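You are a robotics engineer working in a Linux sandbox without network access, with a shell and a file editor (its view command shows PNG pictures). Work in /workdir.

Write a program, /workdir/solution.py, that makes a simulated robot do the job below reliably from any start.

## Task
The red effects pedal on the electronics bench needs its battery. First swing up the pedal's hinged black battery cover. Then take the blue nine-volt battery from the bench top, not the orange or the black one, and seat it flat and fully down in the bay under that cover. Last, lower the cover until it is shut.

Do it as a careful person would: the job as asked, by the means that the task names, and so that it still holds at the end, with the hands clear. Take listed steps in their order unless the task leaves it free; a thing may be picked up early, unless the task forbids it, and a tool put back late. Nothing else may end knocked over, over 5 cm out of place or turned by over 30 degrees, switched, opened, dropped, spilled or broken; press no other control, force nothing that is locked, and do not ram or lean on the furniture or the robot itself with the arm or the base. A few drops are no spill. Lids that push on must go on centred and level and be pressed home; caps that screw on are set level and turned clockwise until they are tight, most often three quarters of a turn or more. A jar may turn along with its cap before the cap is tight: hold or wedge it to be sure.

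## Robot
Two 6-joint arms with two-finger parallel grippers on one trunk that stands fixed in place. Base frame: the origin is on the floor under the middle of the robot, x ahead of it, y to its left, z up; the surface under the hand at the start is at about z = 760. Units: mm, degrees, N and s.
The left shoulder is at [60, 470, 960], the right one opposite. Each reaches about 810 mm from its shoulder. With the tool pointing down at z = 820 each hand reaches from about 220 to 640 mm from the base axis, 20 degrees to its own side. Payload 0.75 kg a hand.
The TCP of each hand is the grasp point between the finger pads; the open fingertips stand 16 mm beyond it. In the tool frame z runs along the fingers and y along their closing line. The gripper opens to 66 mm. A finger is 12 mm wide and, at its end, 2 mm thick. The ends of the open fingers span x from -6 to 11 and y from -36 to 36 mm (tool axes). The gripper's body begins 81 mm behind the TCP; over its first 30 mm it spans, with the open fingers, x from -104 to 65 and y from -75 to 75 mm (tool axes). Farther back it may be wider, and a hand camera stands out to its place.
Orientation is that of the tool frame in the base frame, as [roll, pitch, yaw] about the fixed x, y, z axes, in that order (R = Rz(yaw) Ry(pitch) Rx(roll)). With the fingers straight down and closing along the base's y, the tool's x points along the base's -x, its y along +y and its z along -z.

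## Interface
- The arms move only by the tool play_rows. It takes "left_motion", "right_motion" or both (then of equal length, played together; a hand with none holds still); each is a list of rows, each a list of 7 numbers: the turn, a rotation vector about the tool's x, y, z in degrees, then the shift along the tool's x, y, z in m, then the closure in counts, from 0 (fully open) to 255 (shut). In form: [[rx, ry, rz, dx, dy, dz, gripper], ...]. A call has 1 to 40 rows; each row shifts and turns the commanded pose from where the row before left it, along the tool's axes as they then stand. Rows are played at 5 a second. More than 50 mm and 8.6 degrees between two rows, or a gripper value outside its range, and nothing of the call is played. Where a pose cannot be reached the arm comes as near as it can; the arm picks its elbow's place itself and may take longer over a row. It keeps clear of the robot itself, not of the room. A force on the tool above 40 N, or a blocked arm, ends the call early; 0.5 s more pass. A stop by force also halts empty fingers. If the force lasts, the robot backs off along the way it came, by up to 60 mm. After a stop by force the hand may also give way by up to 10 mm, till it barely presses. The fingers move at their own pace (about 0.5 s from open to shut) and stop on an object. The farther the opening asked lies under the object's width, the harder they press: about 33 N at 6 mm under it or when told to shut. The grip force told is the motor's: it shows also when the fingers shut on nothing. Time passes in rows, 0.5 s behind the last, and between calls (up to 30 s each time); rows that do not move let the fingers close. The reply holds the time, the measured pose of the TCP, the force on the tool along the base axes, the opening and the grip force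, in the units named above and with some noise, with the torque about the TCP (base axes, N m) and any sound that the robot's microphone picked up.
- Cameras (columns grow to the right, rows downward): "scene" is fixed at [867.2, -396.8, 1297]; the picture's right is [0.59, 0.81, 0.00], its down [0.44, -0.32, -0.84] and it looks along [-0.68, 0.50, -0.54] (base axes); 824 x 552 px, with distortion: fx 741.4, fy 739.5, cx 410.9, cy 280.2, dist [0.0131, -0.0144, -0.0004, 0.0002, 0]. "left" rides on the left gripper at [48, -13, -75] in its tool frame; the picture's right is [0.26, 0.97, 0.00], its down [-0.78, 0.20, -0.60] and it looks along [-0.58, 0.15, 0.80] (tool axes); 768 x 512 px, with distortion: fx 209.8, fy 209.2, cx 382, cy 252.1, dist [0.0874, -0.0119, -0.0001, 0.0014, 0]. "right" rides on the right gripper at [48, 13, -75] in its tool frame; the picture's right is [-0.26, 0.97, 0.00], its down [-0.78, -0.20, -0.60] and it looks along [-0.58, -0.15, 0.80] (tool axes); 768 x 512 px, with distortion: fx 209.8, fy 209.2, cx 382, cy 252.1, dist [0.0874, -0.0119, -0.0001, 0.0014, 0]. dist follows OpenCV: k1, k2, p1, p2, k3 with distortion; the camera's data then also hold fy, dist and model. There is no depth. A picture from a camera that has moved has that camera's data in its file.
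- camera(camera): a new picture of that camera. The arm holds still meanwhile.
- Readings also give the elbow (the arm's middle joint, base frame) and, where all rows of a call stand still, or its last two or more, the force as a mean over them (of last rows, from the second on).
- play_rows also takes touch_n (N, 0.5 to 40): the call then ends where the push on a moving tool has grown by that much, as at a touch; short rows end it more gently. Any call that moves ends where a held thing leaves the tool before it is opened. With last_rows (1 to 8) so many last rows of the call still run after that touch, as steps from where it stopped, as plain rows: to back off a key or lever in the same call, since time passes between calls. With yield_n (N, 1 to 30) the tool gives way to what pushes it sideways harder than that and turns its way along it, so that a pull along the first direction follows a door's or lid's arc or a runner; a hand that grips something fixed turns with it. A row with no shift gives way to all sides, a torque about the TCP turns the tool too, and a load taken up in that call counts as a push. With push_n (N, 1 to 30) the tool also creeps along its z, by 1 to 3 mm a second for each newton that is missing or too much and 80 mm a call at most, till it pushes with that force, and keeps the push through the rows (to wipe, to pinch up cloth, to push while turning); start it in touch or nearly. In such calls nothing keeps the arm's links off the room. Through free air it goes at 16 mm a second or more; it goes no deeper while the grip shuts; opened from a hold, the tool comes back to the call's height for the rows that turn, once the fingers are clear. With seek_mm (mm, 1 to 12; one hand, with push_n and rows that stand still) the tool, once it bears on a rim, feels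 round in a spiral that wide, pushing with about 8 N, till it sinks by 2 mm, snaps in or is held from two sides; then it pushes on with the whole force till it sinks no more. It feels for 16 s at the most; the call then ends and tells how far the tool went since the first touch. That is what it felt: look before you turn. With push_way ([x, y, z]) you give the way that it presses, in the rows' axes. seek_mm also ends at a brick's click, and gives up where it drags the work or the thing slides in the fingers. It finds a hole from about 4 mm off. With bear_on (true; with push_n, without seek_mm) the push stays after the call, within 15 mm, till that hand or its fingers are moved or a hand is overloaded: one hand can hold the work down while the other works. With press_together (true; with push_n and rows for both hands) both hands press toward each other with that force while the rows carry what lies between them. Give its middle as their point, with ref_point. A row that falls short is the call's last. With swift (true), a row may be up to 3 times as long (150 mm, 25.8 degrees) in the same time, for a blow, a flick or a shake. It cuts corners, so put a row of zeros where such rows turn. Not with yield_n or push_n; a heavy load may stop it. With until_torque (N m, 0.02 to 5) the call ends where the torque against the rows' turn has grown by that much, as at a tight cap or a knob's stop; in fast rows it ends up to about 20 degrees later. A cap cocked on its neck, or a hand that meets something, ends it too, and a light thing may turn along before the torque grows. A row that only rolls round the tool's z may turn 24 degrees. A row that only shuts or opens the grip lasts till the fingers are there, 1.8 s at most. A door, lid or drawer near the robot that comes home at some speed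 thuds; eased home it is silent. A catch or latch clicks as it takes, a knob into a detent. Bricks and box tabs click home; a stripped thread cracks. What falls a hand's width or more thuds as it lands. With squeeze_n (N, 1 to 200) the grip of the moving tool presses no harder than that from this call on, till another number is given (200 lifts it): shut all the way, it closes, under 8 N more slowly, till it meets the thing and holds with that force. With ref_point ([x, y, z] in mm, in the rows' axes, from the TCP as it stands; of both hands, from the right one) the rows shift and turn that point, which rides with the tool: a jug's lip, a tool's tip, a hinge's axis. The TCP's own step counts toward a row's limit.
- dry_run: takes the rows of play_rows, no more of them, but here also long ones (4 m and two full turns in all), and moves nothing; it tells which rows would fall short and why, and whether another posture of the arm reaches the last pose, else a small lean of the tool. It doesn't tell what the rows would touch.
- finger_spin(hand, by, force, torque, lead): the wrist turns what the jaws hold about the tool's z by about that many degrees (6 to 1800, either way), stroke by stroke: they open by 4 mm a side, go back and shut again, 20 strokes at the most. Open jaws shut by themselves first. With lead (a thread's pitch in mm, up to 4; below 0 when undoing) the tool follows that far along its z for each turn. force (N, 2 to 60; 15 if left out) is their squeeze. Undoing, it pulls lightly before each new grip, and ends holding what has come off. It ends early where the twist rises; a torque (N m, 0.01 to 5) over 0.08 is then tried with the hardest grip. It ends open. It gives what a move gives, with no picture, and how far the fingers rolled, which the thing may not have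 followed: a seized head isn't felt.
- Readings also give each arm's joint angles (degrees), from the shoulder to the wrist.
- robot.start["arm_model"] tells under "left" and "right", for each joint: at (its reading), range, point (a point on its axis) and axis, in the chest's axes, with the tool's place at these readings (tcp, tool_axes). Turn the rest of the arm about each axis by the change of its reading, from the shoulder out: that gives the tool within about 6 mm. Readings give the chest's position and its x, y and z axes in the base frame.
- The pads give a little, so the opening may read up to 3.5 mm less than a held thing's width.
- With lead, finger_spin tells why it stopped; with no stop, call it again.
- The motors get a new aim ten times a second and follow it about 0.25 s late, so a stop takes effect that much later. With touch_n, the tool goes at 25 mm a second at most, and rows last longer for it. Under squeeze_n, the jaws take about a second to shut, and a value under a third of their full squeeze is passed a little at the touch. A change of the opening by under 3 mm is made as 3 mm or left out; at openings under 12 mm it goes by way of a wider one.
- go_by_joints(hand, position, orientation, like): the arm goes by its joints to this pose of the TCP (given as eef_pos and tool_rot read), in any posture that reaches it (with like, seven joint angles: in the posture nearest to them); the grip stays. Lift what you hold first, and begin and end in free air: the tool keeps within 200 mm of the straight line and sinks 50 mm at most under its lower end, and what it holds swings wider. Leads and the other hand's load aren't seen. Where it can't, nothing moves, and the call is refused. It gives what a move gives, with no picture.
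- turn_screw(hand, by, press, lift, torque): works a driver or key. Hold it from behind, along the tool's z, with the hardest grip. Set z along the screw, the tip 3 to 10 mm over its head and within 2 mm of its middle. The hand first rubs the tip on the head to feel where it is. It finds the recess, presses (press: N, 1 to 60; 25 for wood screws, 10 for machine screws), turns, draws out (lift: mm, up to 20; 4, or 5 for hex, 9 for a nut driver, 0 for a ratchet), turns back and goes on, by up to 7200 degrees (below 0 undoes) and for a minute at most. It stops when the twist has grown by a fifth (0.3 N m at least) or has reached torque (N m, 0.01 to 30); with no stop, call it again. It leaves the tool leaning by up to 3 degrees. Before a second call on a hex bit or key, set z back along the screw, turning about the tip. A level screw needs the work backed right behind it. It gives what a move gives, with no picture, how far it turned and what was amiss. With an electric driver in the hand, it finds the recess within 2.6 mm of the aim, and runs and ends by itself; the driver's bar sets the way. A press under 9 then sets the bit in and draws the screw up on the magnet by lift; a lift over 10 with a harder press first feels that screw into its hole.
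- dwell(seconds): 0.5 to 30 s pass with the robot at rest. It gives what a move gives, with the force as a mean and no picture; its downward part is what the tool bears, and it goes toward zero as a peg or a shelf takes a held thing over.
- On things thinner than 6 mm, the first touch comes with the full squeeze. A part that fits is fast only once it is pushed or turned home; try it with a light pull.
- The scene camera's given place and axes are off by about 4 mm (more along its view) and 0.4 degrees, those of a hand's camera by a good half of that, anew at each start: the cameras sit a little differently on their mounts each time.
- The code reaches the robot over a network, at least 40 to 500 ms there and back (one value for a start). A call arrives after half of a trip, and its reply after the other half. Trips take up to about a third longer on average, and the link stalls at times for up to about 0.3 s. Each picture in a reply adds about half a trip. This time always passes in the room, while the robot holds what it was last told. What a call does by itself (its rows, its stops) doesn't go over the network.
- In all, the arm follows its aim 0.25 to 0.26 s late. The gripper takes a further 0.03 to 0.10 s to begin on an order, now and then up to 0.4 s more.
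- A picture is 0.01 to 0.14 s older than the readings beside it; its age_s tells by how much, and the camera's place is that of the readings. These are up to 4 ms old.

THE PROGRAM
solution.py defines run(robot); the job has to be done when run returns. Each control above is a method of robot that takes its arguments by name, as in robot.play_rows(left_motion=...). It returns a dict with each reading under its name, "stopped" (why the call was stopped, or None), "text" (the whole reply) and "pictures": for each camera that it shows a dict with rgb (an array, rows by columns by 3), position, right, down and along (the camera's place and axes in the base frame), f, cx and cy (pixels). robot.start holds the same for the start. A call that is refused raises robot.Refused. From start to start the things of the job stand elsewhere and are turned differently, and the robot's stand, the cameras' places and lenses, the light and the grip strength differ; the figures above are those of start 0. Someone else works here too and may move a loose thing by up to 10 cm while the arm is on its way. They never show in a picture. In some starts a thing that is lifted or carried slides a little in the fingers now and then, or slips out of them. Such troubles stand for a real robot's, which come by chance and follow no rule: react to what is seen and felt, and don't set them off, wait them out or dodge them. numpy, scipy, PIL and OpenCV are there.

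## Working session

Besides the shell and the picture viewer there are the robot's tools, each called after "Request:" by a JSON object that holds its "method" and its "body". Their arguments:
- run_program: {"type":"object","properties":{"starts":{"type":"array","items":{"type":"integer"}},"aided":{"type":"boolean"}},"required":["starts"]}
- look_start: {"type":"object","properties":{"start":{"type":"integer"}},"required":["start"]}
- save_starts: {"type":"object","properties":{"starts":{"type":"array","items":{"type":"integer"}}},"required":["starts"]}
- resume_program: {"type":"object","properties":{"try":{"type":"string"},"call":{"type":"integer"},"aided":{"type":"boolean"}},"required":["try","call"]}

Start 0 reads:
time: 0.0
left_eef_pos: [391.5, 147.3, 976.9]
left_tool_rot: [179.5, -0.5, -180.0]
left_contact_force: [-0.2, 0.0, 0.0]
left_wrist_torque: [0.02, -0.01, 0.01]
left_opening: 66.0
left_grasp_force: 0.2
left_joint angles: [44.2, 22.0, 0.0, 75.5, 0.0, 83.2, 44.2]
left_elbow: [180.0, 353.0, 1216.0]
right_eef_pos: [415.3, -240.8, 1004.1]
right_tool_rot: [-179.7, -0.6, -179.9]
right_contact_force: [0.2, -0.2, 0.8]
right_wrist_torque: [0.02, 0.03, -0.02]
right_opening: 66.0
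right_grasp_force: 0.2
right_joint angles: [32.8, 13.3, 0.0, 83.3, 0.1, 84.1, 32.6]
right_elbow: [167.0, -401.0, 1238.0]
chest position: [0.1, -0.0, 960.0]
chest axes: [[1.0, 0.0, 0.0], [0.0, 1.0, 0.0], [0.0, 0.0, 1.0]]
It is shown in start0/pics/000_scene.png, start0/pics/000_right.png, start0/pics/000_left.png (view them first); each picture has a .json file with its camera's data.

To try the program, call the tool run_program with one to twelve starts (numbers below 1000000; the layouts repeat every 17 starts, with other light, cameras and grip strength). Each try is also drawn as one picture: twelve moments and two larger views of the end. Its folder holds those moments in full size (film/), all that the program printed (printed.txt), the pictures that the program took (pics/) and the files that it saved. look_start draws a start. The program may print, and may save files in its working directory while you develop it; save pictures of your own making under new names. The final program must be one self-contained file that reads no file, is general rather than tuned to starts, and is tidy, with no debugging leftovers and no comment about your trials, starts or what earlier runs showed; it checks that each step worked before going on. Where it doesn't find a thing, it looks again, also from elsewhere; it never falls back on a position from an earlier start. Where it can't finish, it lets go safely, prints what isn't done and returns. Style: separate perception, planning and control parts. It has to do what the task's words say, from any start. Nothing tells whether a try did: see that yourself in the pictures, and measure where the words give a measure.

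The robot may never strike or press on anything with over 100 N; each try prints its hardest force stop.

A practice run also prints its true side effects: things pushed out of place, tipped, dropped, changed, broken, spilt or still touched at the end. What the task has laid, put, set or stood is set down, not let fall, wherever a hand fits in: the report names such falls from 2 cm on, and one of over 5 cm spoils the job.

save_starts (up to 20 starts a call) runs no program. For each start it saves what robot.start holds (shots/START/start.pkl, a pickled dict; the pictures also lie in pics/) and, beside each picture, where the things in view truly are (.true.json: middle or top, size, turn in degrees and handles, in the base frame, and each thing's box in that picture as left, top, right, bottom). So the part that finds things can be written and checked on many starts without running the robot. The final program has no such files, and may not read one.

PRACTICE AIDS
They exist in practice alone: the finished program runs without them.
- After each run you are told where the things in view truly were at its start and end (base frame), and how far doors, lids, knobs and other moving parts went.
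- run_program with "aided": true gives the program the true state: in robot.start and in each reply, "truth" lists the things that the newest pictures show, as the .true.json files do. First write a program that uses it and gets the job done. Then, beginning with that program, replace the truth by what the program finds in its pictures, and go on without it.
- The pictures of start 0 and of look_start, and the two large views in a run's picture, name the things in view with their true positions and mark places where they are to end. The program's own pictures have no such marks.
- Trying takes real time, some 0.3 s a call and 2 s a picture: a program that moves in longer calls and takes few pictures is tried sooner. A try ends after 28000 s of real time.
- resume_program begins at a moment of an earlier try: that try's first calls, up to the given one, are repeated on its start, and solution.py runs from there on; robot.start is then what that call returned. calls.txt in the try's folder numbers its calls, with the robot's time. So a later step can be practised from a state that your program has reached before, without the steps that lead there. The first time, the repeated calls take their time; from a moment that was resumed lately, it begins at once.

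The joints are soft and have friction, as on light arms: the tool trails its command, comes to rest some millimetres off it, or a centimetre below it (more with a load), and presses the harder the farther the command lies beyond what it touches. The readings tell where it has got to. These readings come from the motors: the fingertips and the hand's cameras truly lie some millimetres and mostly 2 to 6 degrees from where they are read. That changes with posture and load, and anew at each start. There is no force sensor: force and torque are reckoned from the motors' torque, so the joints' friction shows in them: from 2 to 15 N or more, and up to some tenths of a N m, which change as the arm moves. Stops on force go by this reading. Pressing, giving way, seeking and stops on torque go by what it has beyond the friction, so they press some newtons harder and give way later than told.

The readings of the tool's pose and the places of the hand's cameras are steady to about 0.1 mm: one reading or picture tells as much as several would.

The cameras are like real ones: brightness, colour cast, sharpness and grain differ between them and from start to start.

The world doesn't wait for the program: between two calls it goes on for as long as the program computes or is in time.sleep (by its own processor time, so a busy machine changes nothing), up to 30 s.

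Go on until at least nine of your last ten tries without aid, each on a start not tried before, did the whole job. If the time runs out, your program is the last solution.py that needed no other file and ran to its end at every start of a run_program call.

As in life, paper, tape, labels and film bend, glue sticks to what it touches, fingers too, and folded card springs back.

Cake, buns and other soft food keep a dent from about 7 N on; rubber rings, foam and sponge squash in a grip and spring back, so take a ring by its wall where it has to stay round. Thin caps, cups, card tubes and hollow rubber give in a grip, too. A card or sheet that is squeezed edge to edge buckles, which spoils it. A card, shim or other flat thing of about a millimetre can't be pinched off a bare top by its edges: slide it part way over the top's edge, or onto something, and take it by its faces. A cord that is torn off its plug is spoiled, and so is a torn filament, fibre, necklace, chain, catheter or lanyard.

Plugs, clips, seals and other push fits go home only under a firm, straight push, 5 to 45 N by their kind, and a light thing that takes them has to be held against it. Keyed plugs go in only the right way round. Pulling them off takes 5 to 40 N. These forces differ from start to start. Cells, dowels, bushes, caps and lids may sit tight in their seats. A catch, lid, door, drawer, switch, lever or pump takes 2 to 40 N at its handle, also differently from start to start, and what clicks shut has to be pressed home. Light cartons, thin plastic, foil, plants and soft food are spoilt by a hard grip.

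```bash
cd /workdir; ls -laR . | head -50; cat start0/pics/*.json; nproc; free -g; python3 -V; pip list 2>/dev/null
```

```text
.:
total 16
drwxr-xr-x  4 agent agent 4096 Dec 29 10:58 .
drwxr-xr-x 22 root  root  4096 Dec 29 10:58 ..
drwxr-xr-x  2 agent agent 4096 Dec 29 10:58 pics
drwxr-xr-x  3 agent agent 4096 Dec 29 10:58 start0

./pics:
total 8
drwxr-xr-x 2 agent agent 4096 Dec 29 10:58 .
drwxr-xr-x 4 agent agent 4096 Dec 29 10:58 ..

./start0:
total 12
drwxr-xr-x 3 agent agent 4096 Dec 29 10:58 .
drwxr-xr-x 4 agent agent 4096 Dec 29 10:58 ..
drwxr-xr-x 2 agent agent 4096 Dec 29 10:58 pics

./start0/pics:
total 1672
drwxr-xr-x 2 agent agent   4096 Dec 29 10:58 .
drwxr-xr-x 3 agent agent   4096 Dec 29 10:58 ..
-rw-r--r-- 1 agent agent    274 Jan  1  1970 000_left.json
-rw-r--r-- 1 agent agent 520314 Jan  1  1970 000_left.png
-rw-r--r-- 1 agent agent    278 Jan  1  1970 000_right.json
-rw-r--r-- 1 agent agent 471591 Jan  1  1970 000_right.png
-rw-r--r-- 1 agent agent    275 Jan  1  1970 000_scene.json
-rw-r--r-- 1 agent agent 688634 Jan  1  1970 000_scene.png
{"position": [344.7, 134.3, 1051.8], "right": [-0.2562, 0.9665, 0.0123], "down": [0.7801, 0.1992, 0.5931], "along": [0.5709, 0.1615, -0.805], "f": 209.8, "cx": 382.0, "cy": 252.1, "fy": 209.2, "dist": [0.0874, -0.0119, -0.0001, 0.0014, 0], "model": "radial", "age_s": 0.045}{"position": [367.8, -227.6, 1080.7], "right": [0.2527, 0.9676, -0.0065], "down": [0.7818, -0.2002, 0.5906], "along": [0.5701, -0.1543, -0.8069], "f": 209.8, "cx": 382.0, "cy": 252.1, "fy": 209.2, "dist": [0.0874, -0.0119, -0.0001, 0.0014, 0], "model": "radial", "age_s": 0.026}{"position": [867.2, -396.8, 1297.0], "right": [0.5888, 0.8083, 0.0], "down": [0.4351, -0.3169, -0.8428], "along": [-0.6812, 0.4962, -0.5383], "f": 741.4, "cx": 410.9, "cy":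 280.2, "fy": 739.5, "dist": [0.0131, -0.0144, -0.0004, 0.0002, 0], "model": "radial", "age_s": 0.053}2
               total        used        free      shared  buff/cache   available
Mem:               3           0           3           0           0           3
Swap:              0           0           0
Python 3.13.15
```

View /workdir/start0/pics/000_scene.png

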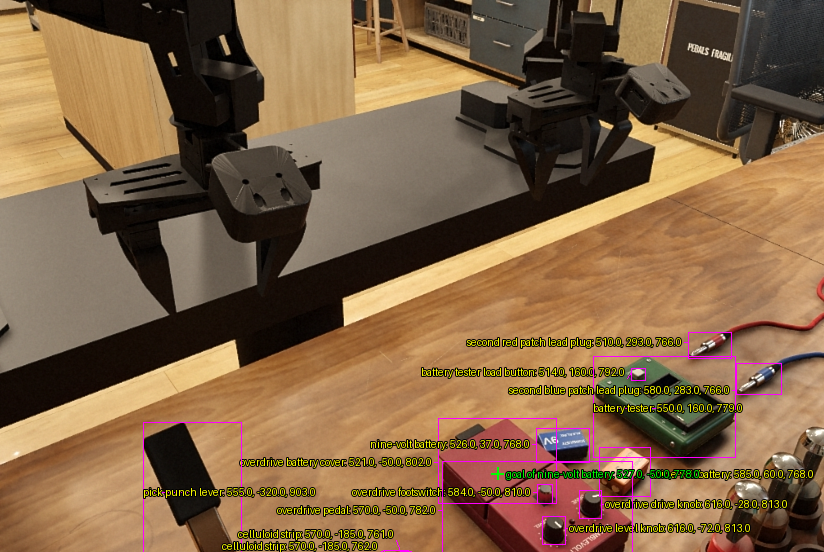

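View /workdir/start0/pics/000_right.png

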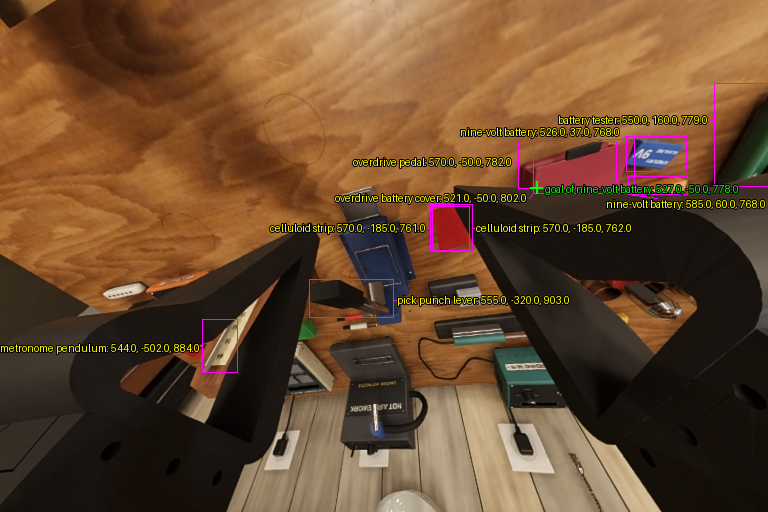

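View /workdir/start0/pics/000_left.png

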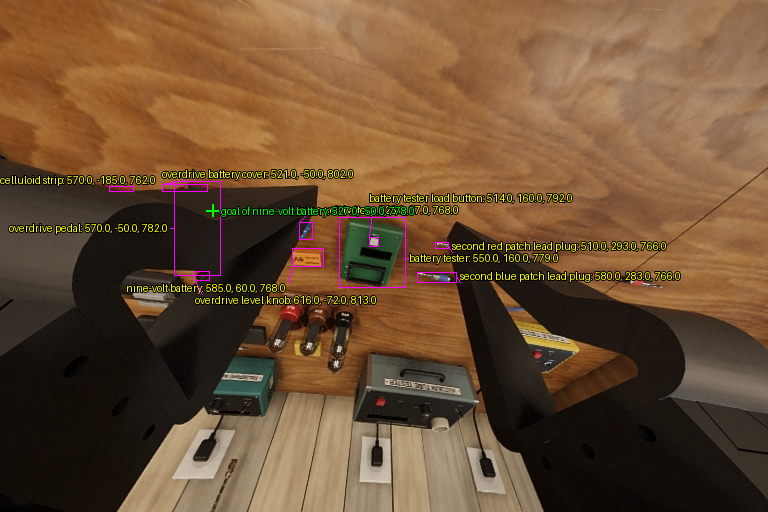

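Request:
{"method": "save_starts", "body": {"starts": [0,1,2,3,4,5,6,7,8,9,10,11,12,13,14,15,16]}}

```text
shots/0: start.pkl, pics/000_scene.true.json, pics/000_right.true.json, pics/000_left.true.json
shots/1: start.pkl, pics/000_scene.true.json, pics/000_right.true.json, pics/000_left.true.json
shots/2: start.pkl, pics/000_scene.true.json, pics/000_right.true.json, pics/000_left.true.json
shots/3: start.pkl, pics/000_scene.true.json, pics/000_right.true.json, pics/000_left.true.json
shots/4: start.pkl, pics/000_scene.true.json, pics/000_right.true.json, pics/000_left.true.json
shots/5: start.pkl, pics/000_scene.true.json, pics/000_right.true.json, pics/000_left.true.json
shots/6: start.pkl, pics/000_scene.true.json, pics/000_right.true.json, pics/000_left.true.json
shots/7: start.pkl, pics/000_scene.true.json, pics/000_right.true.json, pics/000_left.true.json
shots/8: start.pkl, pics/000_scene.true.json, pics/000_right.true.json, pics/000_left.true.json
shots/9: start.pkl, pics/000_scene.true.json, pics/000_right.true.json, pics/000_left.true.json
shots/10: start.pkl, pics/000_scene.true.json, pics/000_right.true.json, pics/000_left.true.json
shots/11: start.pkl, pics/000_scene.true.json, pics/000_right.true.json, pics/000_left.true.json
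shots/12: start.pkl, pics/000_scene.true.json, pics/000_right.true.json, pics/000_left.true.json
shots/13: start.pkl, pics/000_scene.true.json, pics/000_right.true.json, pics/000_left.true.json
shots/14: start.pkl, pics/000_scene.true.json, pics/000_right.true.json, pics/000_left.true.json
shots/15: start.pkl, pics/000_scene.true.json, pics/000_right.true.json, pics/000_left.true.json
shots/16: start.pkl, pics/000_scene.true.json, pics/000_right.true.json, pics/000_left.true.json
```

```bash
cd /workdir; ls shots/0 shots/0/pics; cat shots/0/pics/000_scene.true.json; echo; python3 -c "
import pickle
d=pickle.load(open('shots/0/start.pkl','rb'))
for k,v in d.items():
    if k=='pictures':
        for c,p in v.items(): print(c,{a:(b if a!='rgb' else b.shape) for a,b in p.items()})
    else: print(k,':',v)
"; python3 -c "import cv2,scipy,numpy;print(cv2.__version__,scipy.__version__,numpy.__version__)"; python3 -c "import matplotlib"; python3 -c "import mujoco"
```

```text
shots/0:
pics
start.pkl

shots/0/pics:
000_left.json
000_left.png
000_left.true.json
000_right.json
000_right.png
000_right.true.json
000_scene.json
000_scene.png
000_scene.true.json
{"time_s": 0.0, "things": [{"name": "overdrive battery cover", "centre": [521.0, -50.0, 802.0], "handles": [[484.0, -50.0, 802.0]], "moves": "turns", "axis": [0.0, 1.0, 0.0], "pivot": [558.0, -50.0, 803.0], "now": -0.0, "shut_open": [0.0, 100.0], "box": [438, 418, 556, 503]}, {"name": "nine-volt battery", "centre": [526.0, 37.0, 768.0], "size": [45.0, 26.0, 17.0], "yaw": -115.0, "tilt": 0, "foot_top_z": [760.0, 777.0], "box": [536, 428, 589, 462]}, {"name": "overdrive battery bay", "top": [527.0, -50.0, 778.0], "size": [54.0, 32.0], "yaw": -90.0}, {"name": "pick punch lever", "centre": [555.0, -320.0, 903.0], "handles": [[506.0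, -320.0, 947.0]], "moves": "turns", "axis": [0.0, -1.0, 0.0], "pivot": [656.0, -320.0, 845.0], "now": -0.0, "shut_open": [0.0, 50.0], "box": [143, 422, 241, 561]}, {"name": "battery tester load button", "centre": [514.0, 160.0, 792.0], "handles": [[514.0, 160.0, 795.0]], "moves": "slides", "axis": [0.0, 0.0, -1.0], "now": -0.0, "shut_open": [0.0, 3.0], "box": [631, 368, 645, 380]}, {"name": "battery tester", "centre": [550.0, 160.0, 779.0], "size": [85.0, 115.0, 37.0], "yaw": -90.0, "tilt": 0, "foot_top_z": [760.0, 797.0], "box": [593, 356, 735, 457]}, {"name": "second red patch lead plug", "centre": [510.0, 293.0, 766.0], "size": [12.0, 12.0, 62.0], "yaw": -179.0, "tilt": 90, "foot_top_z": [760.0, 773.0], "box": [688, 332, 731, 358]}, {"name": "celluloid strip", "centre": [570.0, -185.0, 762.0], "size": [50.0, 80.0, 2.0], "yaw": -84.0, "tilt": 0, "foot_top_z": [761.0, 763.0], "box": [384, 550, 408, 560]}, {"name": "celluloid strip", "centre": [570.0, -185.0, 761.0], "size": [50.0, 80.0, 2.0], "yaw": -90.0, "tilt": 0, "foot_top_z": [760.0, 761.0], "box": [400, 551, 411, 560]}, {"name": "nine-volt battery", "centre": [585.0, 60.0, 768.0], "size": [45.0, 26.0, 17.0], "yaw": -82.0, "tilt": 0, "foot_top_z": [760.0, 777.0], "box": [599, 447, 650, 496]}, {"name": "metronome pendulum", "centre": [544.0, -502.0, 884.0], "moves": "turns", "axis": [0.96, -0.17, -0.22], "pivot": [527.0, -499.0, 806.0], "now": 0.0, "shut_open": [-30.0, 30.0]}, {"name": "second blue patch lead plug", "centre": [580.0, 283.0, 766.0], "size": [12.0, 12.0, 62.0], "yaw": -179.0, "tilt": 90, "foot_top_z": [760.0, 773.0], "box": [736, 363, 781, 394]}, {"name": "overdrive footswitch", "centre": [584.0, -50.0, 810.0], "handles": [[584.0, -50.0, 816.0]], "moves": "slides", "axis": [0.0, 0.0, -1.0], "now": -0.0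, "shut_open": [0.0, 3.0], "box": [537, 484, 552, 503]}, {"name": "overdrive level knob", "centre": [616.0, -72.0, 813.0], "handles": [[616.0, -72.0, 814.0]], "moves": "turns", "axis": [0.0, 0.0, -1.0], "pivot": [616.0, -72.0, 804.0], "now": 135.0, "shut_open": [0.0, 270.0], "box": [542, 516, 565, 544]}, {"name": "overdrive drive knob", "centre": [616.0, -28.0, 813.0], "handles": [[616.0, -28.0, 814.0]], "moves": "turns", "axis": [0.0, 0.0, -1.0], "pivot": [616.0, -28.0, 804.0], "now": 67.5, "shut_open": [0.0, 270.0], "box": [579, 490, 601, 518]}, {"name": "overdrive pedal", "centre": [570.0, -50.0, 782.0], "size": [85.0, 150.0, 44.0], "yaw": -90.0, "tilt": 0, "foot_top_z": [760.0, 804.0], "box": [442, 461, 632, 561]}]}
stopped : None
text : time: 0.0
left_eef_pos: [391.5, 147.3, 976.9]
left_tool_rot: [179.5, -0.5, -180.0]
left_contact_force: [-0.2, 0.0, 0.0]
left_wrist_torque: [0.02, -0.01, 0.01]
left_opening: 66.0
left_grasp_force: 0.2
left_joint angles: [44.2, 22.0, 0.0, 75.5, 0.0, 83.2, 44.2]
left_elbow: [180.0, 353.0, 1216.0]
right_eef_pos: [415.3, -240.8, 1004.1]
right_tool_rot: [-179.7, -0.6, -179.9]
right_contact_force: [0.2, -0.2, 0.8]
right_wrist_torque: [0.02, 0.03, -0.02]
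right_opening: 66.0
right_grasp_force: 0.2
right_joint angles: [32.8, 13.3, 0.0, 83.3, 0.1, 84.1, 32.6]
right_elbow: [167.0, -401.0, 1238.0]
chest position: [0.1, -0.0, 960.0]
chest axes: [[1.0, 0.0, 0.0], [0.0, 1.0, 0.0], [0.0, 0.0, 1.0]]
time : 0.0
left_eef_pos : [391.5, 147.3, 976.9]
left_tool_rot : [179.5, -0.5, -180.0]
left_contact_force : [-0.2, 0.0, 0.0]
left_wrist_torque : [0.02, -0.01, 0.01]
left_opening : 66.0
left_grasp_force : 0.2
left_joint angles : [44.2, 22.0, 0.0, 75.5, 0.0, 83.2, 44.2]
left_elbow : [180.0, 353.0, 1216.0]
right_eef_pos : [415.3, -240.8, 1004.1]
right_tool_rot : [-179.7, -0.6, -179.9]
right_contact_force : [0.2, -0.2, 0.8]
right_wrist_torque : [0.02, 0.03, -0.02]
right_opening : 66.0
right_grasp_force : 0.2
right_joint angles : [32.8, 13.3, 0.0, 83.3, 0.1, 84.1, 32.6]
right_elbow : [167.0, -401.0, 1238.0]
chest position : [0.1, -0.0, 960.0]
chest axes : [[1.0, 0.0, 0.0], [0.0, 1.0, 0.0], [0.0, 0.0, 1.0]]
scene {'position': array([ 867.2, -396.8, 1297. ]), 'right': array([0.5888, 0.8083, 0.    ]), 'down': array([ 0.4351, -0.3169, -0.8428]), 'along': array([-0.6812,  0.4962, -0.5383]), 'f': 741.4, 'cx': 410.9, 'cy': 280.2, 'fy': 739.5, 'dist': array([ 0.0131, -0.0144, -0.0004,  0.0002,  0.    ]), 'model': 'radial', 'age_s': 0.053, 'rgb': (552, 824, 3)}
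right {'position': array([ 367.8, -227.6, 1080.7]), 'right': array([ 0.2527,  0.9676, -0.0065]), 'down': array([ 0.7818, -0.2002,  0.5906]), 'along': array([ 0.5701, -0.1543, -0.8069]), 'f': 209.8, 'cx': 382.0, 'cy': 252.1, 'fy': 209.2, 'dist': array([ 0.0874, -0.0119, -0.0001,  0.0014,  0.    ]), 'model': 'radial', 'age_s': 0.026, 'rgb': (512, 768, 3)}
left {'position': array([ 344.7,  134.3, 1051.8]), 'right': array([-0.2562,  0.9665,  0.0123]), 'down': array([0.7801, 0.1992, 0.5931]), 'along': array([ 0.5709,  0.1615, -0.805 ]), 'f': 209.8, 'cx': 382.0, 'cy': 252.1, 'fy': 209.2, 'dist': array([ 0.0874, -0.0119, -0.0001,  0.0014,  0.    ]), 'model': 'radial', 'age_s': 0.045, 'rgb': (512, 768, 3)}
arm_model : {'left': {'at': [44.24, 22.04, 0.0, 75.47, -0.04, 83.24, 44.16], 'range': [[-175.0, 175.0], [-104.0, 70.0], [0.0, 0.0], [2.0, 178.0], [-175.0, 175.0], [-105.0, 126.0], [-175.0, 175.0]], 'point': [[60.0, 470.0, -48.0], [60.0, 470.0, 0.0], [60.0, 470.0, 0.0], [180.2, 352.9, 255.7], [322.2, 214.6, 229.6], [393.3, 145.4, 216.5], [392.3, 146.4, 111.8]], 'axis': [[0.0, 0.0, -1.0], [0.6977, 0.7164, 0.0], [0.0, 0.0, 0.0], [0.6977, 0.7164, 0.0], [-0.7103, 0.6917, 0.1306], [0.6978, 0.7163, 0.0007], [0.0089, -0.0096, 0.9999]], 'slides': [False, False, False, False, False, False, False], 'tcp': [391.6, 147.4, 16.8], 'tool_axes': [[-1.0, 0.0007, 0.0081], [0.0008, 1.0, 0.0096], [-0.0081, 0.0096, -0.9999]]}, 'right': {'at': [32.79, 13.32, 0.0, 83.29, 0.07, 84.07, 32.6], 'range': [[-175.0, 175.0], [-104.0, 70.0], [0.0, 0.0], [2.0, 178.0], [-175.0, 175.0], [-105.0, 126.0], [-175.0, 175.0]], 'point': [[60.0, -470.0, -48.1], [60.0, -470.0, 0.0], [60.0, -470.0, 0.0], [166.8, -401.2, 278.2], [333.8, -293.6, 255.2], [417.3, -239.8, 243.7], [416.2, -240.4, 139.0]], 'axis': [[0.0, 0.0, 1.0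], [-0.5415, 0.8407, 0.0], [0.0, 0.0, 0.0], [-0.5415, 0.8407, 0.0], [0.8351, 0.5379, -0.1151], [-0.5414, 0.8408, 0.0012], [-0.0105, -0.0054, -0.9999]], 'slides': [False, False, False, False, False, False, False], 'tcp': [415.3, -240.9, 44.0], 'tool_axes': [[-1.0, -0.0023, 0.0098], [-0.0024, 1.0, -0.0053], [-0.0097, -0.0054, -0.9999]]}}
4.12.0 1.16.1 2.3.5Traceback (most recent call last):
  File "<string>", line 1, in <module>
    import matplotlib
ModuleNotFoundError: No module named 'matplotlib'
```

```bash
cd /workdir; python3 -c "
import json,glob,pickle
for s in range(17):
    seen={}
    for c in ['scene','left','right']:
        for t in json.load(open(f'shots/{s}/pics/000_{c}.true.json'))['things']:
            seen[(t['name'],tuple(t.get('centre',t.get('top'))))]=t
    d=pickle.load(open(f'shots/{s}/start.pkl','rb'))
    print('---',s,d['left_eef_pos'],d['right_eef_pos'],d['pictures']['scene']['position'],d['pictures']['scene']['along'],d['chest position'])
    for k,t in seen.items():
        if 'battery' in k[0] and 'tester' not in k[0] or k[0]=='overdrive pedal':
            print('  ',k,{a:b for a,b in t.items() if a in('size','yaw','tilt','handles','axis','pivot','now','foot_top_z')})
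"
python3 -c "
import cv2,numpy as np
ims=[cv2.resize(cv2.imread(f'shots/{s}/pics/000_scene.png'),(549,368),interpolation=cv2.INTER_AREA) for s in range(17)]
ims.append(ims[0]*0)
cv2.imwrite('m1.png',np.vstack([np.hstack(ims[i:i+3]) for i in range(0,9,3)]))
cv2.imwrite('m2.png',np.vstack([np.hstack(ims[i:i+3]) for i in range(9,18,3)]))
"
```

```text
--- 0 [391.5, 147.3, 976.9] [415.3, -240.8, 1004.1] [ 867.2 -396.8 1297. ] [-0.6812  0.4962 -0.5383] [0.1, -0.0, 960.0]
   ('overdrive battery cover', (521.0, -50.0, 802.0)) {'handles': [[484.0, -50.0, 802.0]], 'axis': [0.0, 1.0, 0.0], 'pivot': [558.0, -50.0, 803.0], 'now': -0.0}
   ('nine-volt battery', (526.0, 37.0, 768.0)) {'size': [45.0, 26.0, 17.0], 'yaw': -115.0, 'tilt': 0, 'foot_top_z': [760.0, 777.0]}
   ('overdrive battery bay', (527.0, -50.0, 778.0)) {'size': [54.0, 32.0], 'yaw': -90.0}
   ('nine-volt battery', (585.0, 60.0, 768.0)) {'size': [45.0, 26.0, 17.0], 'yaw': -82.0, 'tilt': 0, 'foot_top_z': [760.0, 777.0]}
   ('overdrive pedal', (570.0, -50.0, 782.0)) {'size': [85.0, 150.0, 44.0], 'yaw': -90.0, 'tilt': 0, 'foot_top_z': [760.0, 804.0]}
--- 1 [352.2, 35.7, 1005.7] [355.1, -220.9, 1057.8] [ 937.  -276.1 1298.4] [-0.7958  0.2416 -0.5553] [0.0, -0.0, 960.0]
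   ('overdrive battery cover', (521.0, -100.0, 802.0)) {'handles': [[484.0, -100.0, 802.0]], 'axis': [0.0, 1.0, 0.0], 'pivot': [558.0, -100.0, 803.0], 'now': -0.0}
   ('nine-volt battery', (458.0, -113.0, 768.0)) {'size': [45.0, 26.0, 17.0], 'yaw': -72.0, 'tilt': 0, 'foot_top_z': [760.0, 777.0]}
   ('overdrive battery bay', (527.0, -100.0, 778.0)) {'size': [54.0, 32.0], 'yaw': -90.0}
   ('nine-volt battery', (585.0, 10.0, 768.0)) {'size': [45.0, 26.0, 17.0], 'yaw': -82.0, 'tilt': 0, 'foot_top_z': [760.0, 777.0]}
   ('overdrive pedal', (570.0, -100.0, 782.0)) {'size': [85.0, 150.0, 44.0], 'yaw': -90.0, 'tilt': 0, 'foot_top_z': [760.0, 804.0]}
--- 2 [325.1, 141.0, 1005.9] [311.8, -167.5, 1068.2] [ 818.6   19.5 1480.9] [-0.6056 -0.0351 -0.795 ] [-0.0, -0.1, 960.1]
   ('overdrive battery cover', (521.0, -50.0, 802.0)) {'handles': [[484.0, -50.0, 802.0]], 'axis': [0.0, 1.0, 0.0], 'pivot': [558.0, -50.0, 803.0], 'now': -0.0}
   ('nine-volt battery', (431.0, 139.0, 768.0)) {'size': [45.0, 26.0, 17.0], 'yaw': 1.0, 'tilt': 0, 'foot_top_z': [760.0, 777.0]}
   ('overdrive battery bay', (527.0, -50.0, 778.0)) {'size': [54.0, 32.0], 'yaw': -90.0}
   ('nine-volt battery', (585.0, 60.0, 768.0)) {'size': [45.0, 26.0, 17.0], 'yaw': -82.0, 'tilt': 0, 'foot_top_z': [760.0, 777.0]}
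   ('overdrive pedal', (570.0, -50.0, 782.0)) {'size': [85.0, 150.0, 44.0], 'yaw': -90.0, 'tilt': 0, 'foot_top_z': [760.0, 804.0]}
--- 3 [311.6, 168.6, 1095.1] [341.4, -91.1, 976.1] [ 950.6  102.3 1355.8] [-0.7908 -0.0256 -0.6116] [-0.0, -0.0, 959.8]
   ('overdrive battery cover', (521.0, 0.0, 802.0)) {'handles': [[484.0, 0.0, 802.0]], 'axis': [0.0, 1.0, 0.0], 'pivot': [558.0, 0.0, 803.0], 'now': -0.0}
   ('nine-volt battery', (440.0, 220.0, 768.0)) {'size': [45.0, 26.0, 17.0], 'yaw': 146.0, 'tilt': 0, 'foot_top_z': [760.0, 777.0]}
   ('overdrive battery bay', (527.0, 0.0, 778.0)) {'size': [54.0, 32.0], 'yaw': -90.0}
   ('overdrive pedal', (570.0, 0.0, 782.0)) {'size': [85.0, 150.0, 44.0], 'yaw': -90.0, 'tilt': 0, 'foot_top_z': [760.0, 804.0]}
   ('nine-volt battery', (585.0, 110.0, 768.0)) {'size': [45.0, 26.0, 17.0], 'yaw': -82.0, 'tilt': 0, 'foot_top_z': [760.0, 777.0]}
--- 4 [285.3, 51.4, 1042.7] [350.8, -228.9, 1067.2] [ 801.4 -545.1 1776.3] [-0.4026  0.4339 -0.806 ] [-0.1, 0.1, 960.0]
   ('overdrive battery cover', (521.0, -100.0, 802.0)) {'handles': [[484.0, -100.0, 802.0]], 'axis': [0.0, 1.0, 0.0], 'pivot': [558.0, -100.0, 803.0], 'now': -0.0}
   ('nine-volt battery', (448.0, -92.0, 768.0)) {'size': [45.0, 26.0, 17.0], 'yaw': 179.0, 'tilt': 0, 'foot_top_z': [760.0, 777.0]}
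   ('overdrive battery bay', (527.0, -100.0, 778.0)) {'size': [54.0, 32.0], 'yaw': -90.0}
   ('overdrive pedal', (570.0, -100.0, 782.0)) {'size': [85.0, 150.0, 44.0], 'yaw': -90.0, 'tilt': 0, 'foot_top_z': [760.0, 804.0]}
   ('nine-volt battery', (585.0, 10.0, 768.0)) {'size': [45.0, 26.0, 17.0], 'yaw': -82.0, 'tilt': 0, 'foot_top_z': [760.0, 777.0]}
--- 5 [322.9, 146.1, 1004.6] [262.4, -122.4, 1071.8] [ 707.7 -422.1 1365.4] [-0.4808  0.5872 -0.6512] [-0.1, 0.0, 960.0]
   ('overdrive battery cover', (521.0, 0.0, 802.0)) {'handles': [[484.0, 0.0, 802.0]], 'axis': [0.0, 1.0, 0.0], 'pivot': [558.0, 0.0, 803.0], 'now': -0.0}
   ('nine-volt battery', (458.0, 15.0, 768.0)) {'size': [45.0, 26.0, 17.0], 'yaw': -73.0, 'tilt': 0, 'foot_top_z': [760.0, 777.0]}
   ('overdrive battery bay', (527.0, 0.0, 778.0)) {'size': [54.0, 32.0], 'yaw': -90.0}
   ('nine-volt battery', (585.0, 110.0, 768.0)) {'size': [45.0, 26.0, 17.0], 'yaw': -82.0, 'tilt': 0, 'foot_top_z': [760.0, 777.0]}
   ('overdrive pedal', (570.0, 0.0, 782.0)) {'size': [85.0, 150.0, 44.0], 'yaw': -90.0, 'tilt': 0, 'foot_top_z': [760.0, 804.0]}
--- 6 [343.2, 87.6, 976.0] [305.0, -180.4, 1085.7] [ 809.1 -172.5 1464.7] [-0.6119  0.1439 -0.7777] [0.2, 0.2, 960.0]
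   ('overdrive battery cover', (521.0, -50.0, 802.0)) {'handles': [[484.0, -50.0, 802.0]], 'axis': [0.0, 1.0, 0.0], 'pivot': [558.0, -50.0, 803.0], 'now': -0.0}
   ('nine-volt battery', (446.0, 28.0, 768.0)) {'size': [45.0, 26.0, 17.0], 'yaw': 62.0, 'tilt': 0, 'foot_top_z': [760.0, 777.0]}
   ('overdrive battery bay', (527.0, -50.0, 778.0)) {'size': [54.0, 32.0], 'yaw': -90.0}
   ('nine-volt battery', (585.0, 60.0, 768.0)) {'size': [45.0, 26.0, 17.0], 'yaw': -82.0, 'tilt': 0, 'foot_top_z': [760.0, 777.0]}
   ('overdrive pedal', (570.0, -50.0, 782.0)) {'size': [85.0, 150.0, 44.0], 'yaw': -90.0, 'tilt': 0, 'foot_top_z': [760.0, 804.0]}
--- 7 [340.6, 96.0, 1000.3] [339.4, -245.0, 1094.8] [ 725.6 -567.6 1288. ] [-0.4975  0.6779 -0.5412] [0.1, 0.0, 960.0]
   ('overdrive battery cover', (521.0, -100.0, 802.0)) {'handles': [[484.0, -100.0, 802.0]], 'axis': [0.0, 1.0, 0.0], 'pivot': [558.0, -100.0, 803.0], 'now': -0.0}
   ('nine-volt battery', (416.0, -35.0, 768.0)) {'size': [45.0, 26.0, 17.0], 'yaw': 127.0, 'tilt': 0, 'foot_top_z': [760.0, 777.0]}
   ('overdrive battery bay', (527.0, -100.0, 778.0)) {'size': [54.0, 32.0], 'yaw': -90.0}
   ('nine-volt battery', (585.0, 10.0, 768.0)) {'size': [45.0, 26.0, 17.0], 'yaw': -82.0, 'tilt': 0, 'foot_top_z': [760.0, 777.0]}
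   ('overdrive pedal', (570.0, -100.0, 782.0)) {'size': [85.0, 150.0, 44.0], 'yaw': -90.0, 'tilt': 0, 'foot_top_z': [760.0, 804.0]}
--- 8 [341.1, 95.2, 997.7] [259.4, -129.1, 1104.6] [ 851.6   -4.5 1456.9] [-0.6669  0.0045 -0.7451] [-0.0, 0.1, 959.9]
   ('overdrive battery cover', (521.0, -50.0, 802.0)) {'handles': [[484.0, -50.0, 802.0]], 'axis': [0.0, 1.0, 0.0], 'pivot': [558.0, -50.0, 803.0], 'now': -0.0}
   ('nine-volt battery', (428.0, 110.0, 768.0)) {'size': [45.0, 26.0, 17.0], 'yaw': -47.0, 'tilt': 0, 'foot_top_z': [760.0, 777.0]}
   ('overdrive battery bay', (527.0, -50.0, 778.0)) {'size': [54.0, 32.0], 'yaw': -90.0}
   ('nine-volt battery', (585.0, 60.0, 768.0)) {'size': [45.0, 26.0, 17.0], 'yaw': -82.0, 'tilt': 0, 'foot_top_z': [760.0, 777.0]}
   ('overdrive pedal', (570.0, -50.0, 782.0)) {'size': [85.0, 150.0, 44.0], 'yaw': -90.0, 'tilt': 0, 'foot_top_z': [760.0, 804.0]}
--- 9 [327.8, 134.3, 1039.5] [390.4, -149.7, 977.4] [ 874.4   44.  1463.3] [-0.6252 -0.0558 -0.7784] [0.1, -0.1, 960.2]
   ('overdrive battery cover', (571.0, 0.0, 802.0)) {'handles': [[534.0, 0.0, 802.0]], 'axis': [0.0, 1.0, 0.0], 'pivot': [608.0, 0.0, 803.0], 'now': -0.0}
   ('nine-volt battery', (493.0, 30.0, 768.0)) {'size': [45.0, 26.0, 17.0], 'yaw': 138.0, 'tilt': 0, 'foot_top_z': [760.0, 777.0]}
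   ('overdrive battery bay', (577.0, 0.0, 778.0)) {'size': [54.0, 32.0], 'yaw': -90.0}
   ('overdrive pedal', (620.0, 0.0, 782.0)) {'size': [85.0, 150.0, 44.0], 'yaw': -90.0, 'tilt': 0, 'foot_top_z': [760.0, 804.0]}
   ('nine-volt battery', (635.0, 110.0, 768.0)) {'size': [45.0, 26.0, 17.0], 'yaw': -82.0, 'tilt': 0, 'foot_top_z': [760.0, 777.0]}
--- 10 [381.1, 172.5, 977.5] [331.1, -125.3, 1013.0] [ 812.2  434.4 1317.9] [-0.6037 -0.5922 -0.5338] [-0.0, 0.1, 960.1]
   ('overdrive battery cover', (521.0, -50.0, 802.0)) {'handles': [[484.0, -50.0, 802.0]], 'axis': [0.0, 1.0, 0.0], 'pivot': [558.0, -50.0, 803.0], 'now': -0.0}
   ('nine-volt battery', (419.0, 75.0, 768.0)) {'size': [45.0, 26.0, 17.0], 'yaw': 129.0, 'tilt': 0, 'foot_top_z': [760.0, 777.0]}
   ('overdrive battery bay', (527.0, -50.0, 778.0)) {'size': [54.0, 32.0], 'yaw': -90.0}
   ('nine-volt battery', (585.0, 60.0, 768.0)) {'size': [45.0, 26.0, 17.0], 'yaw': -82.0, 'tilt': 0, 'foot_top_z': [760.0, 777.0]}
   ('overdrive pedal', (570.0, -50.0, 782.0)) {'size': [85.0, 150.0, 44.0], 'yaw': -90.0, 'tilt': 0, 'foot_top_z': [760.0, 804.0]}
--- 11 [332.9, 120.2, 1042.5] [311.3, -168.6, 1055.7] [ 769.1   69.1 1528.4] [-0.5464 -0.147  -0.8245] [0.0, 0.1, 960.0]
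   ('overdrive battery cover', (521.0, -100.0, 802.0)) {'handles': [[484.0, -100.0, 802.0]], 'axis': [0.0, 1.0, 0.0], 'pivot': [558.0, -100.0, 803.0], 'now': -0.0}
   ('nine-volt battery', (411.0, 34.0, 768.0)) {'size': [45.0, 26.0, 17.0], 'yaw': 163.0, 'tilt': 0, 'foot_top_z': [760.0, 777.0]}
   ('overdrive battery bay', (527.0, -100.0, 778.0)) {'size': [54.0, 32.0], 'yaw': -90.0}
   ('nine-volt battery', (585.0, 10.0, 768.0)) {'size': [45.0, 26.0, 17.0], 'yaw': -82.0, 'tilt': 0, 'foot_top_z': [760.0, 777.0]}
   ('overdrive pedal', (570.0, -100.0, 782.0)) {'size': [85.0, 150.0, 44.0], 'yaw': -90.0, 'tilt': 0, 'foot_top_z': [760.0, 804.0]}
--- 12 [347.5, 66.9, 976.2] [354.9, -221.6, 1012.6] [ 870.1  -94.1 1428.2] [-0.678   0.0204 -0.7348] [0.1, 0.1, 960.0]
   ('overdrive battery cover', (521.0, -100.0, 802.0)) {'handles': [[484.0, -100.0, 802.0]], 'axis': [0.0, 1.0, 0.0], 'pivot': [558.0, -100.0, 803.0], 'now': -0.0}
   ('nine-volt battery', (427.0, 39.0, 768.0)) {'size': [45.0, 26.0, 17.0], 'yaw': 42.0, 'tilt': 0, 'foot_top_z': [760.0, 777.0]}
   ('overdrive battery bay', (527.0, -100.0, 778.0)) {'size': [54.0, 32.0], 'yaw': -90.0}
   ('nine-volt battery', (585.0, 10.0, 768.0)) {'size': [45.0, 26.0, 17.0], 'yaw': -82.0, 'tilt': 0, 'foot_top_z': [760.0, 777.0]}
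   ('overdrive pedal', (570.0, -100.0, 782.0)) {'size': [85.0, 150.0, 44.0], 'yaw': -90.0, 'tilt': 0, 'foot_top_z': [760.0, 804.0]}
--- 13 [340.7, 95.8, 977.2] [375.2, -184.5, 977.6] [ 611.3 -375.1 1506. ] [-0.3059  0.4962 -0.8125] [-0.1, -0.0, 960.0]
   ('overdrive battery cover', (521.0, -50.0, 802.0)) {'handles': [[484.0, -50.0, 802.0]], 'axis': [0.0, 1.0, 0.0], 'pivot': [558.0, -50.0, 803.0], 'now': -0.0}
   ('nine-volt battery', (454.0, 26.0, 768.0)) {'size': [45.0, 26.0, 17.0], 'yaw': -29.0, 'tilt': 0, 'foot_top_z': [760.0, 777.0]}
   ('overdrive battery bay', (527.0, -50.0, 778.0)) {'size': [54.0, 32.0], 'yaw': -90.0}
   ('overdrive pedal', (570.0, -50.0, 782.0)) {'size': [85.0, 150.0, 44.0], 'yaw': -90.0, 'tilt': 0, 'foot_top_z': [760.0, 804.0]}
   ('nine-volt battery', (585.0, 60.0, 768.0)) {'size': [45.0, 26.0, 17.0], 'yaw': -82.0, 'tilt': 0, 'foot_top_z': [760.0, 777.0]}
--- 14 [339.6, 99.7, 1003.5] [370.7, -193.7, 1028.3] [ 897.4  133.2 1375.9] [-0.7302 -0.2374 -0.6406] [0.1, -0.1, 960.1]
   ('overdrive battery cover', (521.0, -100.0, 802.0)) {'handles': [[484.0, -100.0, 802.0]], 'axis': [0.0, 1.0, 0.0], 'pivot': [558.0, -100.0, 803.0], 'now': -0.0}
   ('nine-volt battery', (402.0, -14.0, 768.0)) {'size': [45.0, 26.0, 17.0], 'yaw': 157.0, 'tilt': 0, 'foot_top_z': [760.0, 777.0]}
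   ('overdrive battery bay', (527.0, -100.0, 778.0)) {'size': [54.0, 32.0], 'yaw': -90.0}
   ('overdrive pedal', (570.0, -100.0, 782.0)) {'size': [85.0, 150.0, 44.0], 'yaw': -90.0, 'tilt': 0, 'foot_top_z': [760.0, 804.0]}
   ('nine-volt battery', (585.0, 10.0, 768.0)) {'size': [45.0, 26.0, 17.0], 'yaw': -82.0, 'tilt': 0, 'foot_top_z': [760.0, 777.0]}
--- 15 [343.5, 84.9, 976.5] [393.1, -208.5, 1009.5] [ 651.6 -362.2 1505.2] [-0.3739  0.4347 -0.8193] [-0.2, -0.0, 959.9]
   ('overdrive battery cover', (521.0, -100.0, 802.0)) {'handles': [[484.0, -100.0, 802.0]], 'axis': [0.0, 1.0, 0.0], 'pivot': [558.0, -100.0, 803.0], 'now': -0.0}
   ('nine-volt battery', (463.0, 15.0, 768.0)) {'size': [45.0, 26.0, 17.0], 'yaw': -40.0, 'tilt': 0, 'foot_top_z': [760.0, 777.0]}
   ('overdrive battery bay', (527.0, -100.0, 778.0)) {'size': [54.0, 32.0], 'yaw': -90.0}
   ('overdrive pedal', (570.0, -100.0, 782.0)) {'size': [85.0, 150.0, 44.0], 'yaw': -90.0, 'tilt': 0, 'foot_top_z': [760.0, 804.0]}
   ('nine-volt battery', (585.0, 10.0, 768.0)) {'size': [45.0, 26.0, 17.0], 'yaw': -82.0, 'tilt': 0, 'foot_top_z': [760.0, 777.0]}
--- 16 [337.9, 106.1, 1017.5] [309.8, -172.0, 1090.7] [ 821.2 -206.1 1445.2] [-0.6395  0.2272 -0.7344] [0.2, -0.1, 959.8]
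   ('overdrive battery cover', (521.0, -50.0, 802.0)) {'handles': [[484.0, -50.0, 802.0]], 'axis': [0.0, 1.0, 0.0], 'pivot': [558.0, -50.0, 803.0], 'now': -0.0}
   ('nine-volt battery', (381.0, 110.0, 768.0)) {'size': [45.0, 26.0, 17.0], 'yaw': -124.0, 'tilt': 0, 'foot_top_z': [760.0, 777.0]}
   ('overdrive battery bay', (527.0, -50.0, 778.0)) {'size': [54.0, 32.0], 'yaw': -90.0}
   ('nine-volt battery', (585.0, 60.0, 768.0)) {'size': [45.0, 26.0, 17.0], 'yaw': -82.0, 'tilt': 0, 'foot_top_z': [760.0, 777.0]}
   ('overdrive pedal', (570.0, -50.0, 782.0)) {'size': [85.0, 150.0, 44.0], 'yaw': -90.0, 'tilt': 0, 'foot_top_z': [760.0, 804.0]}
```

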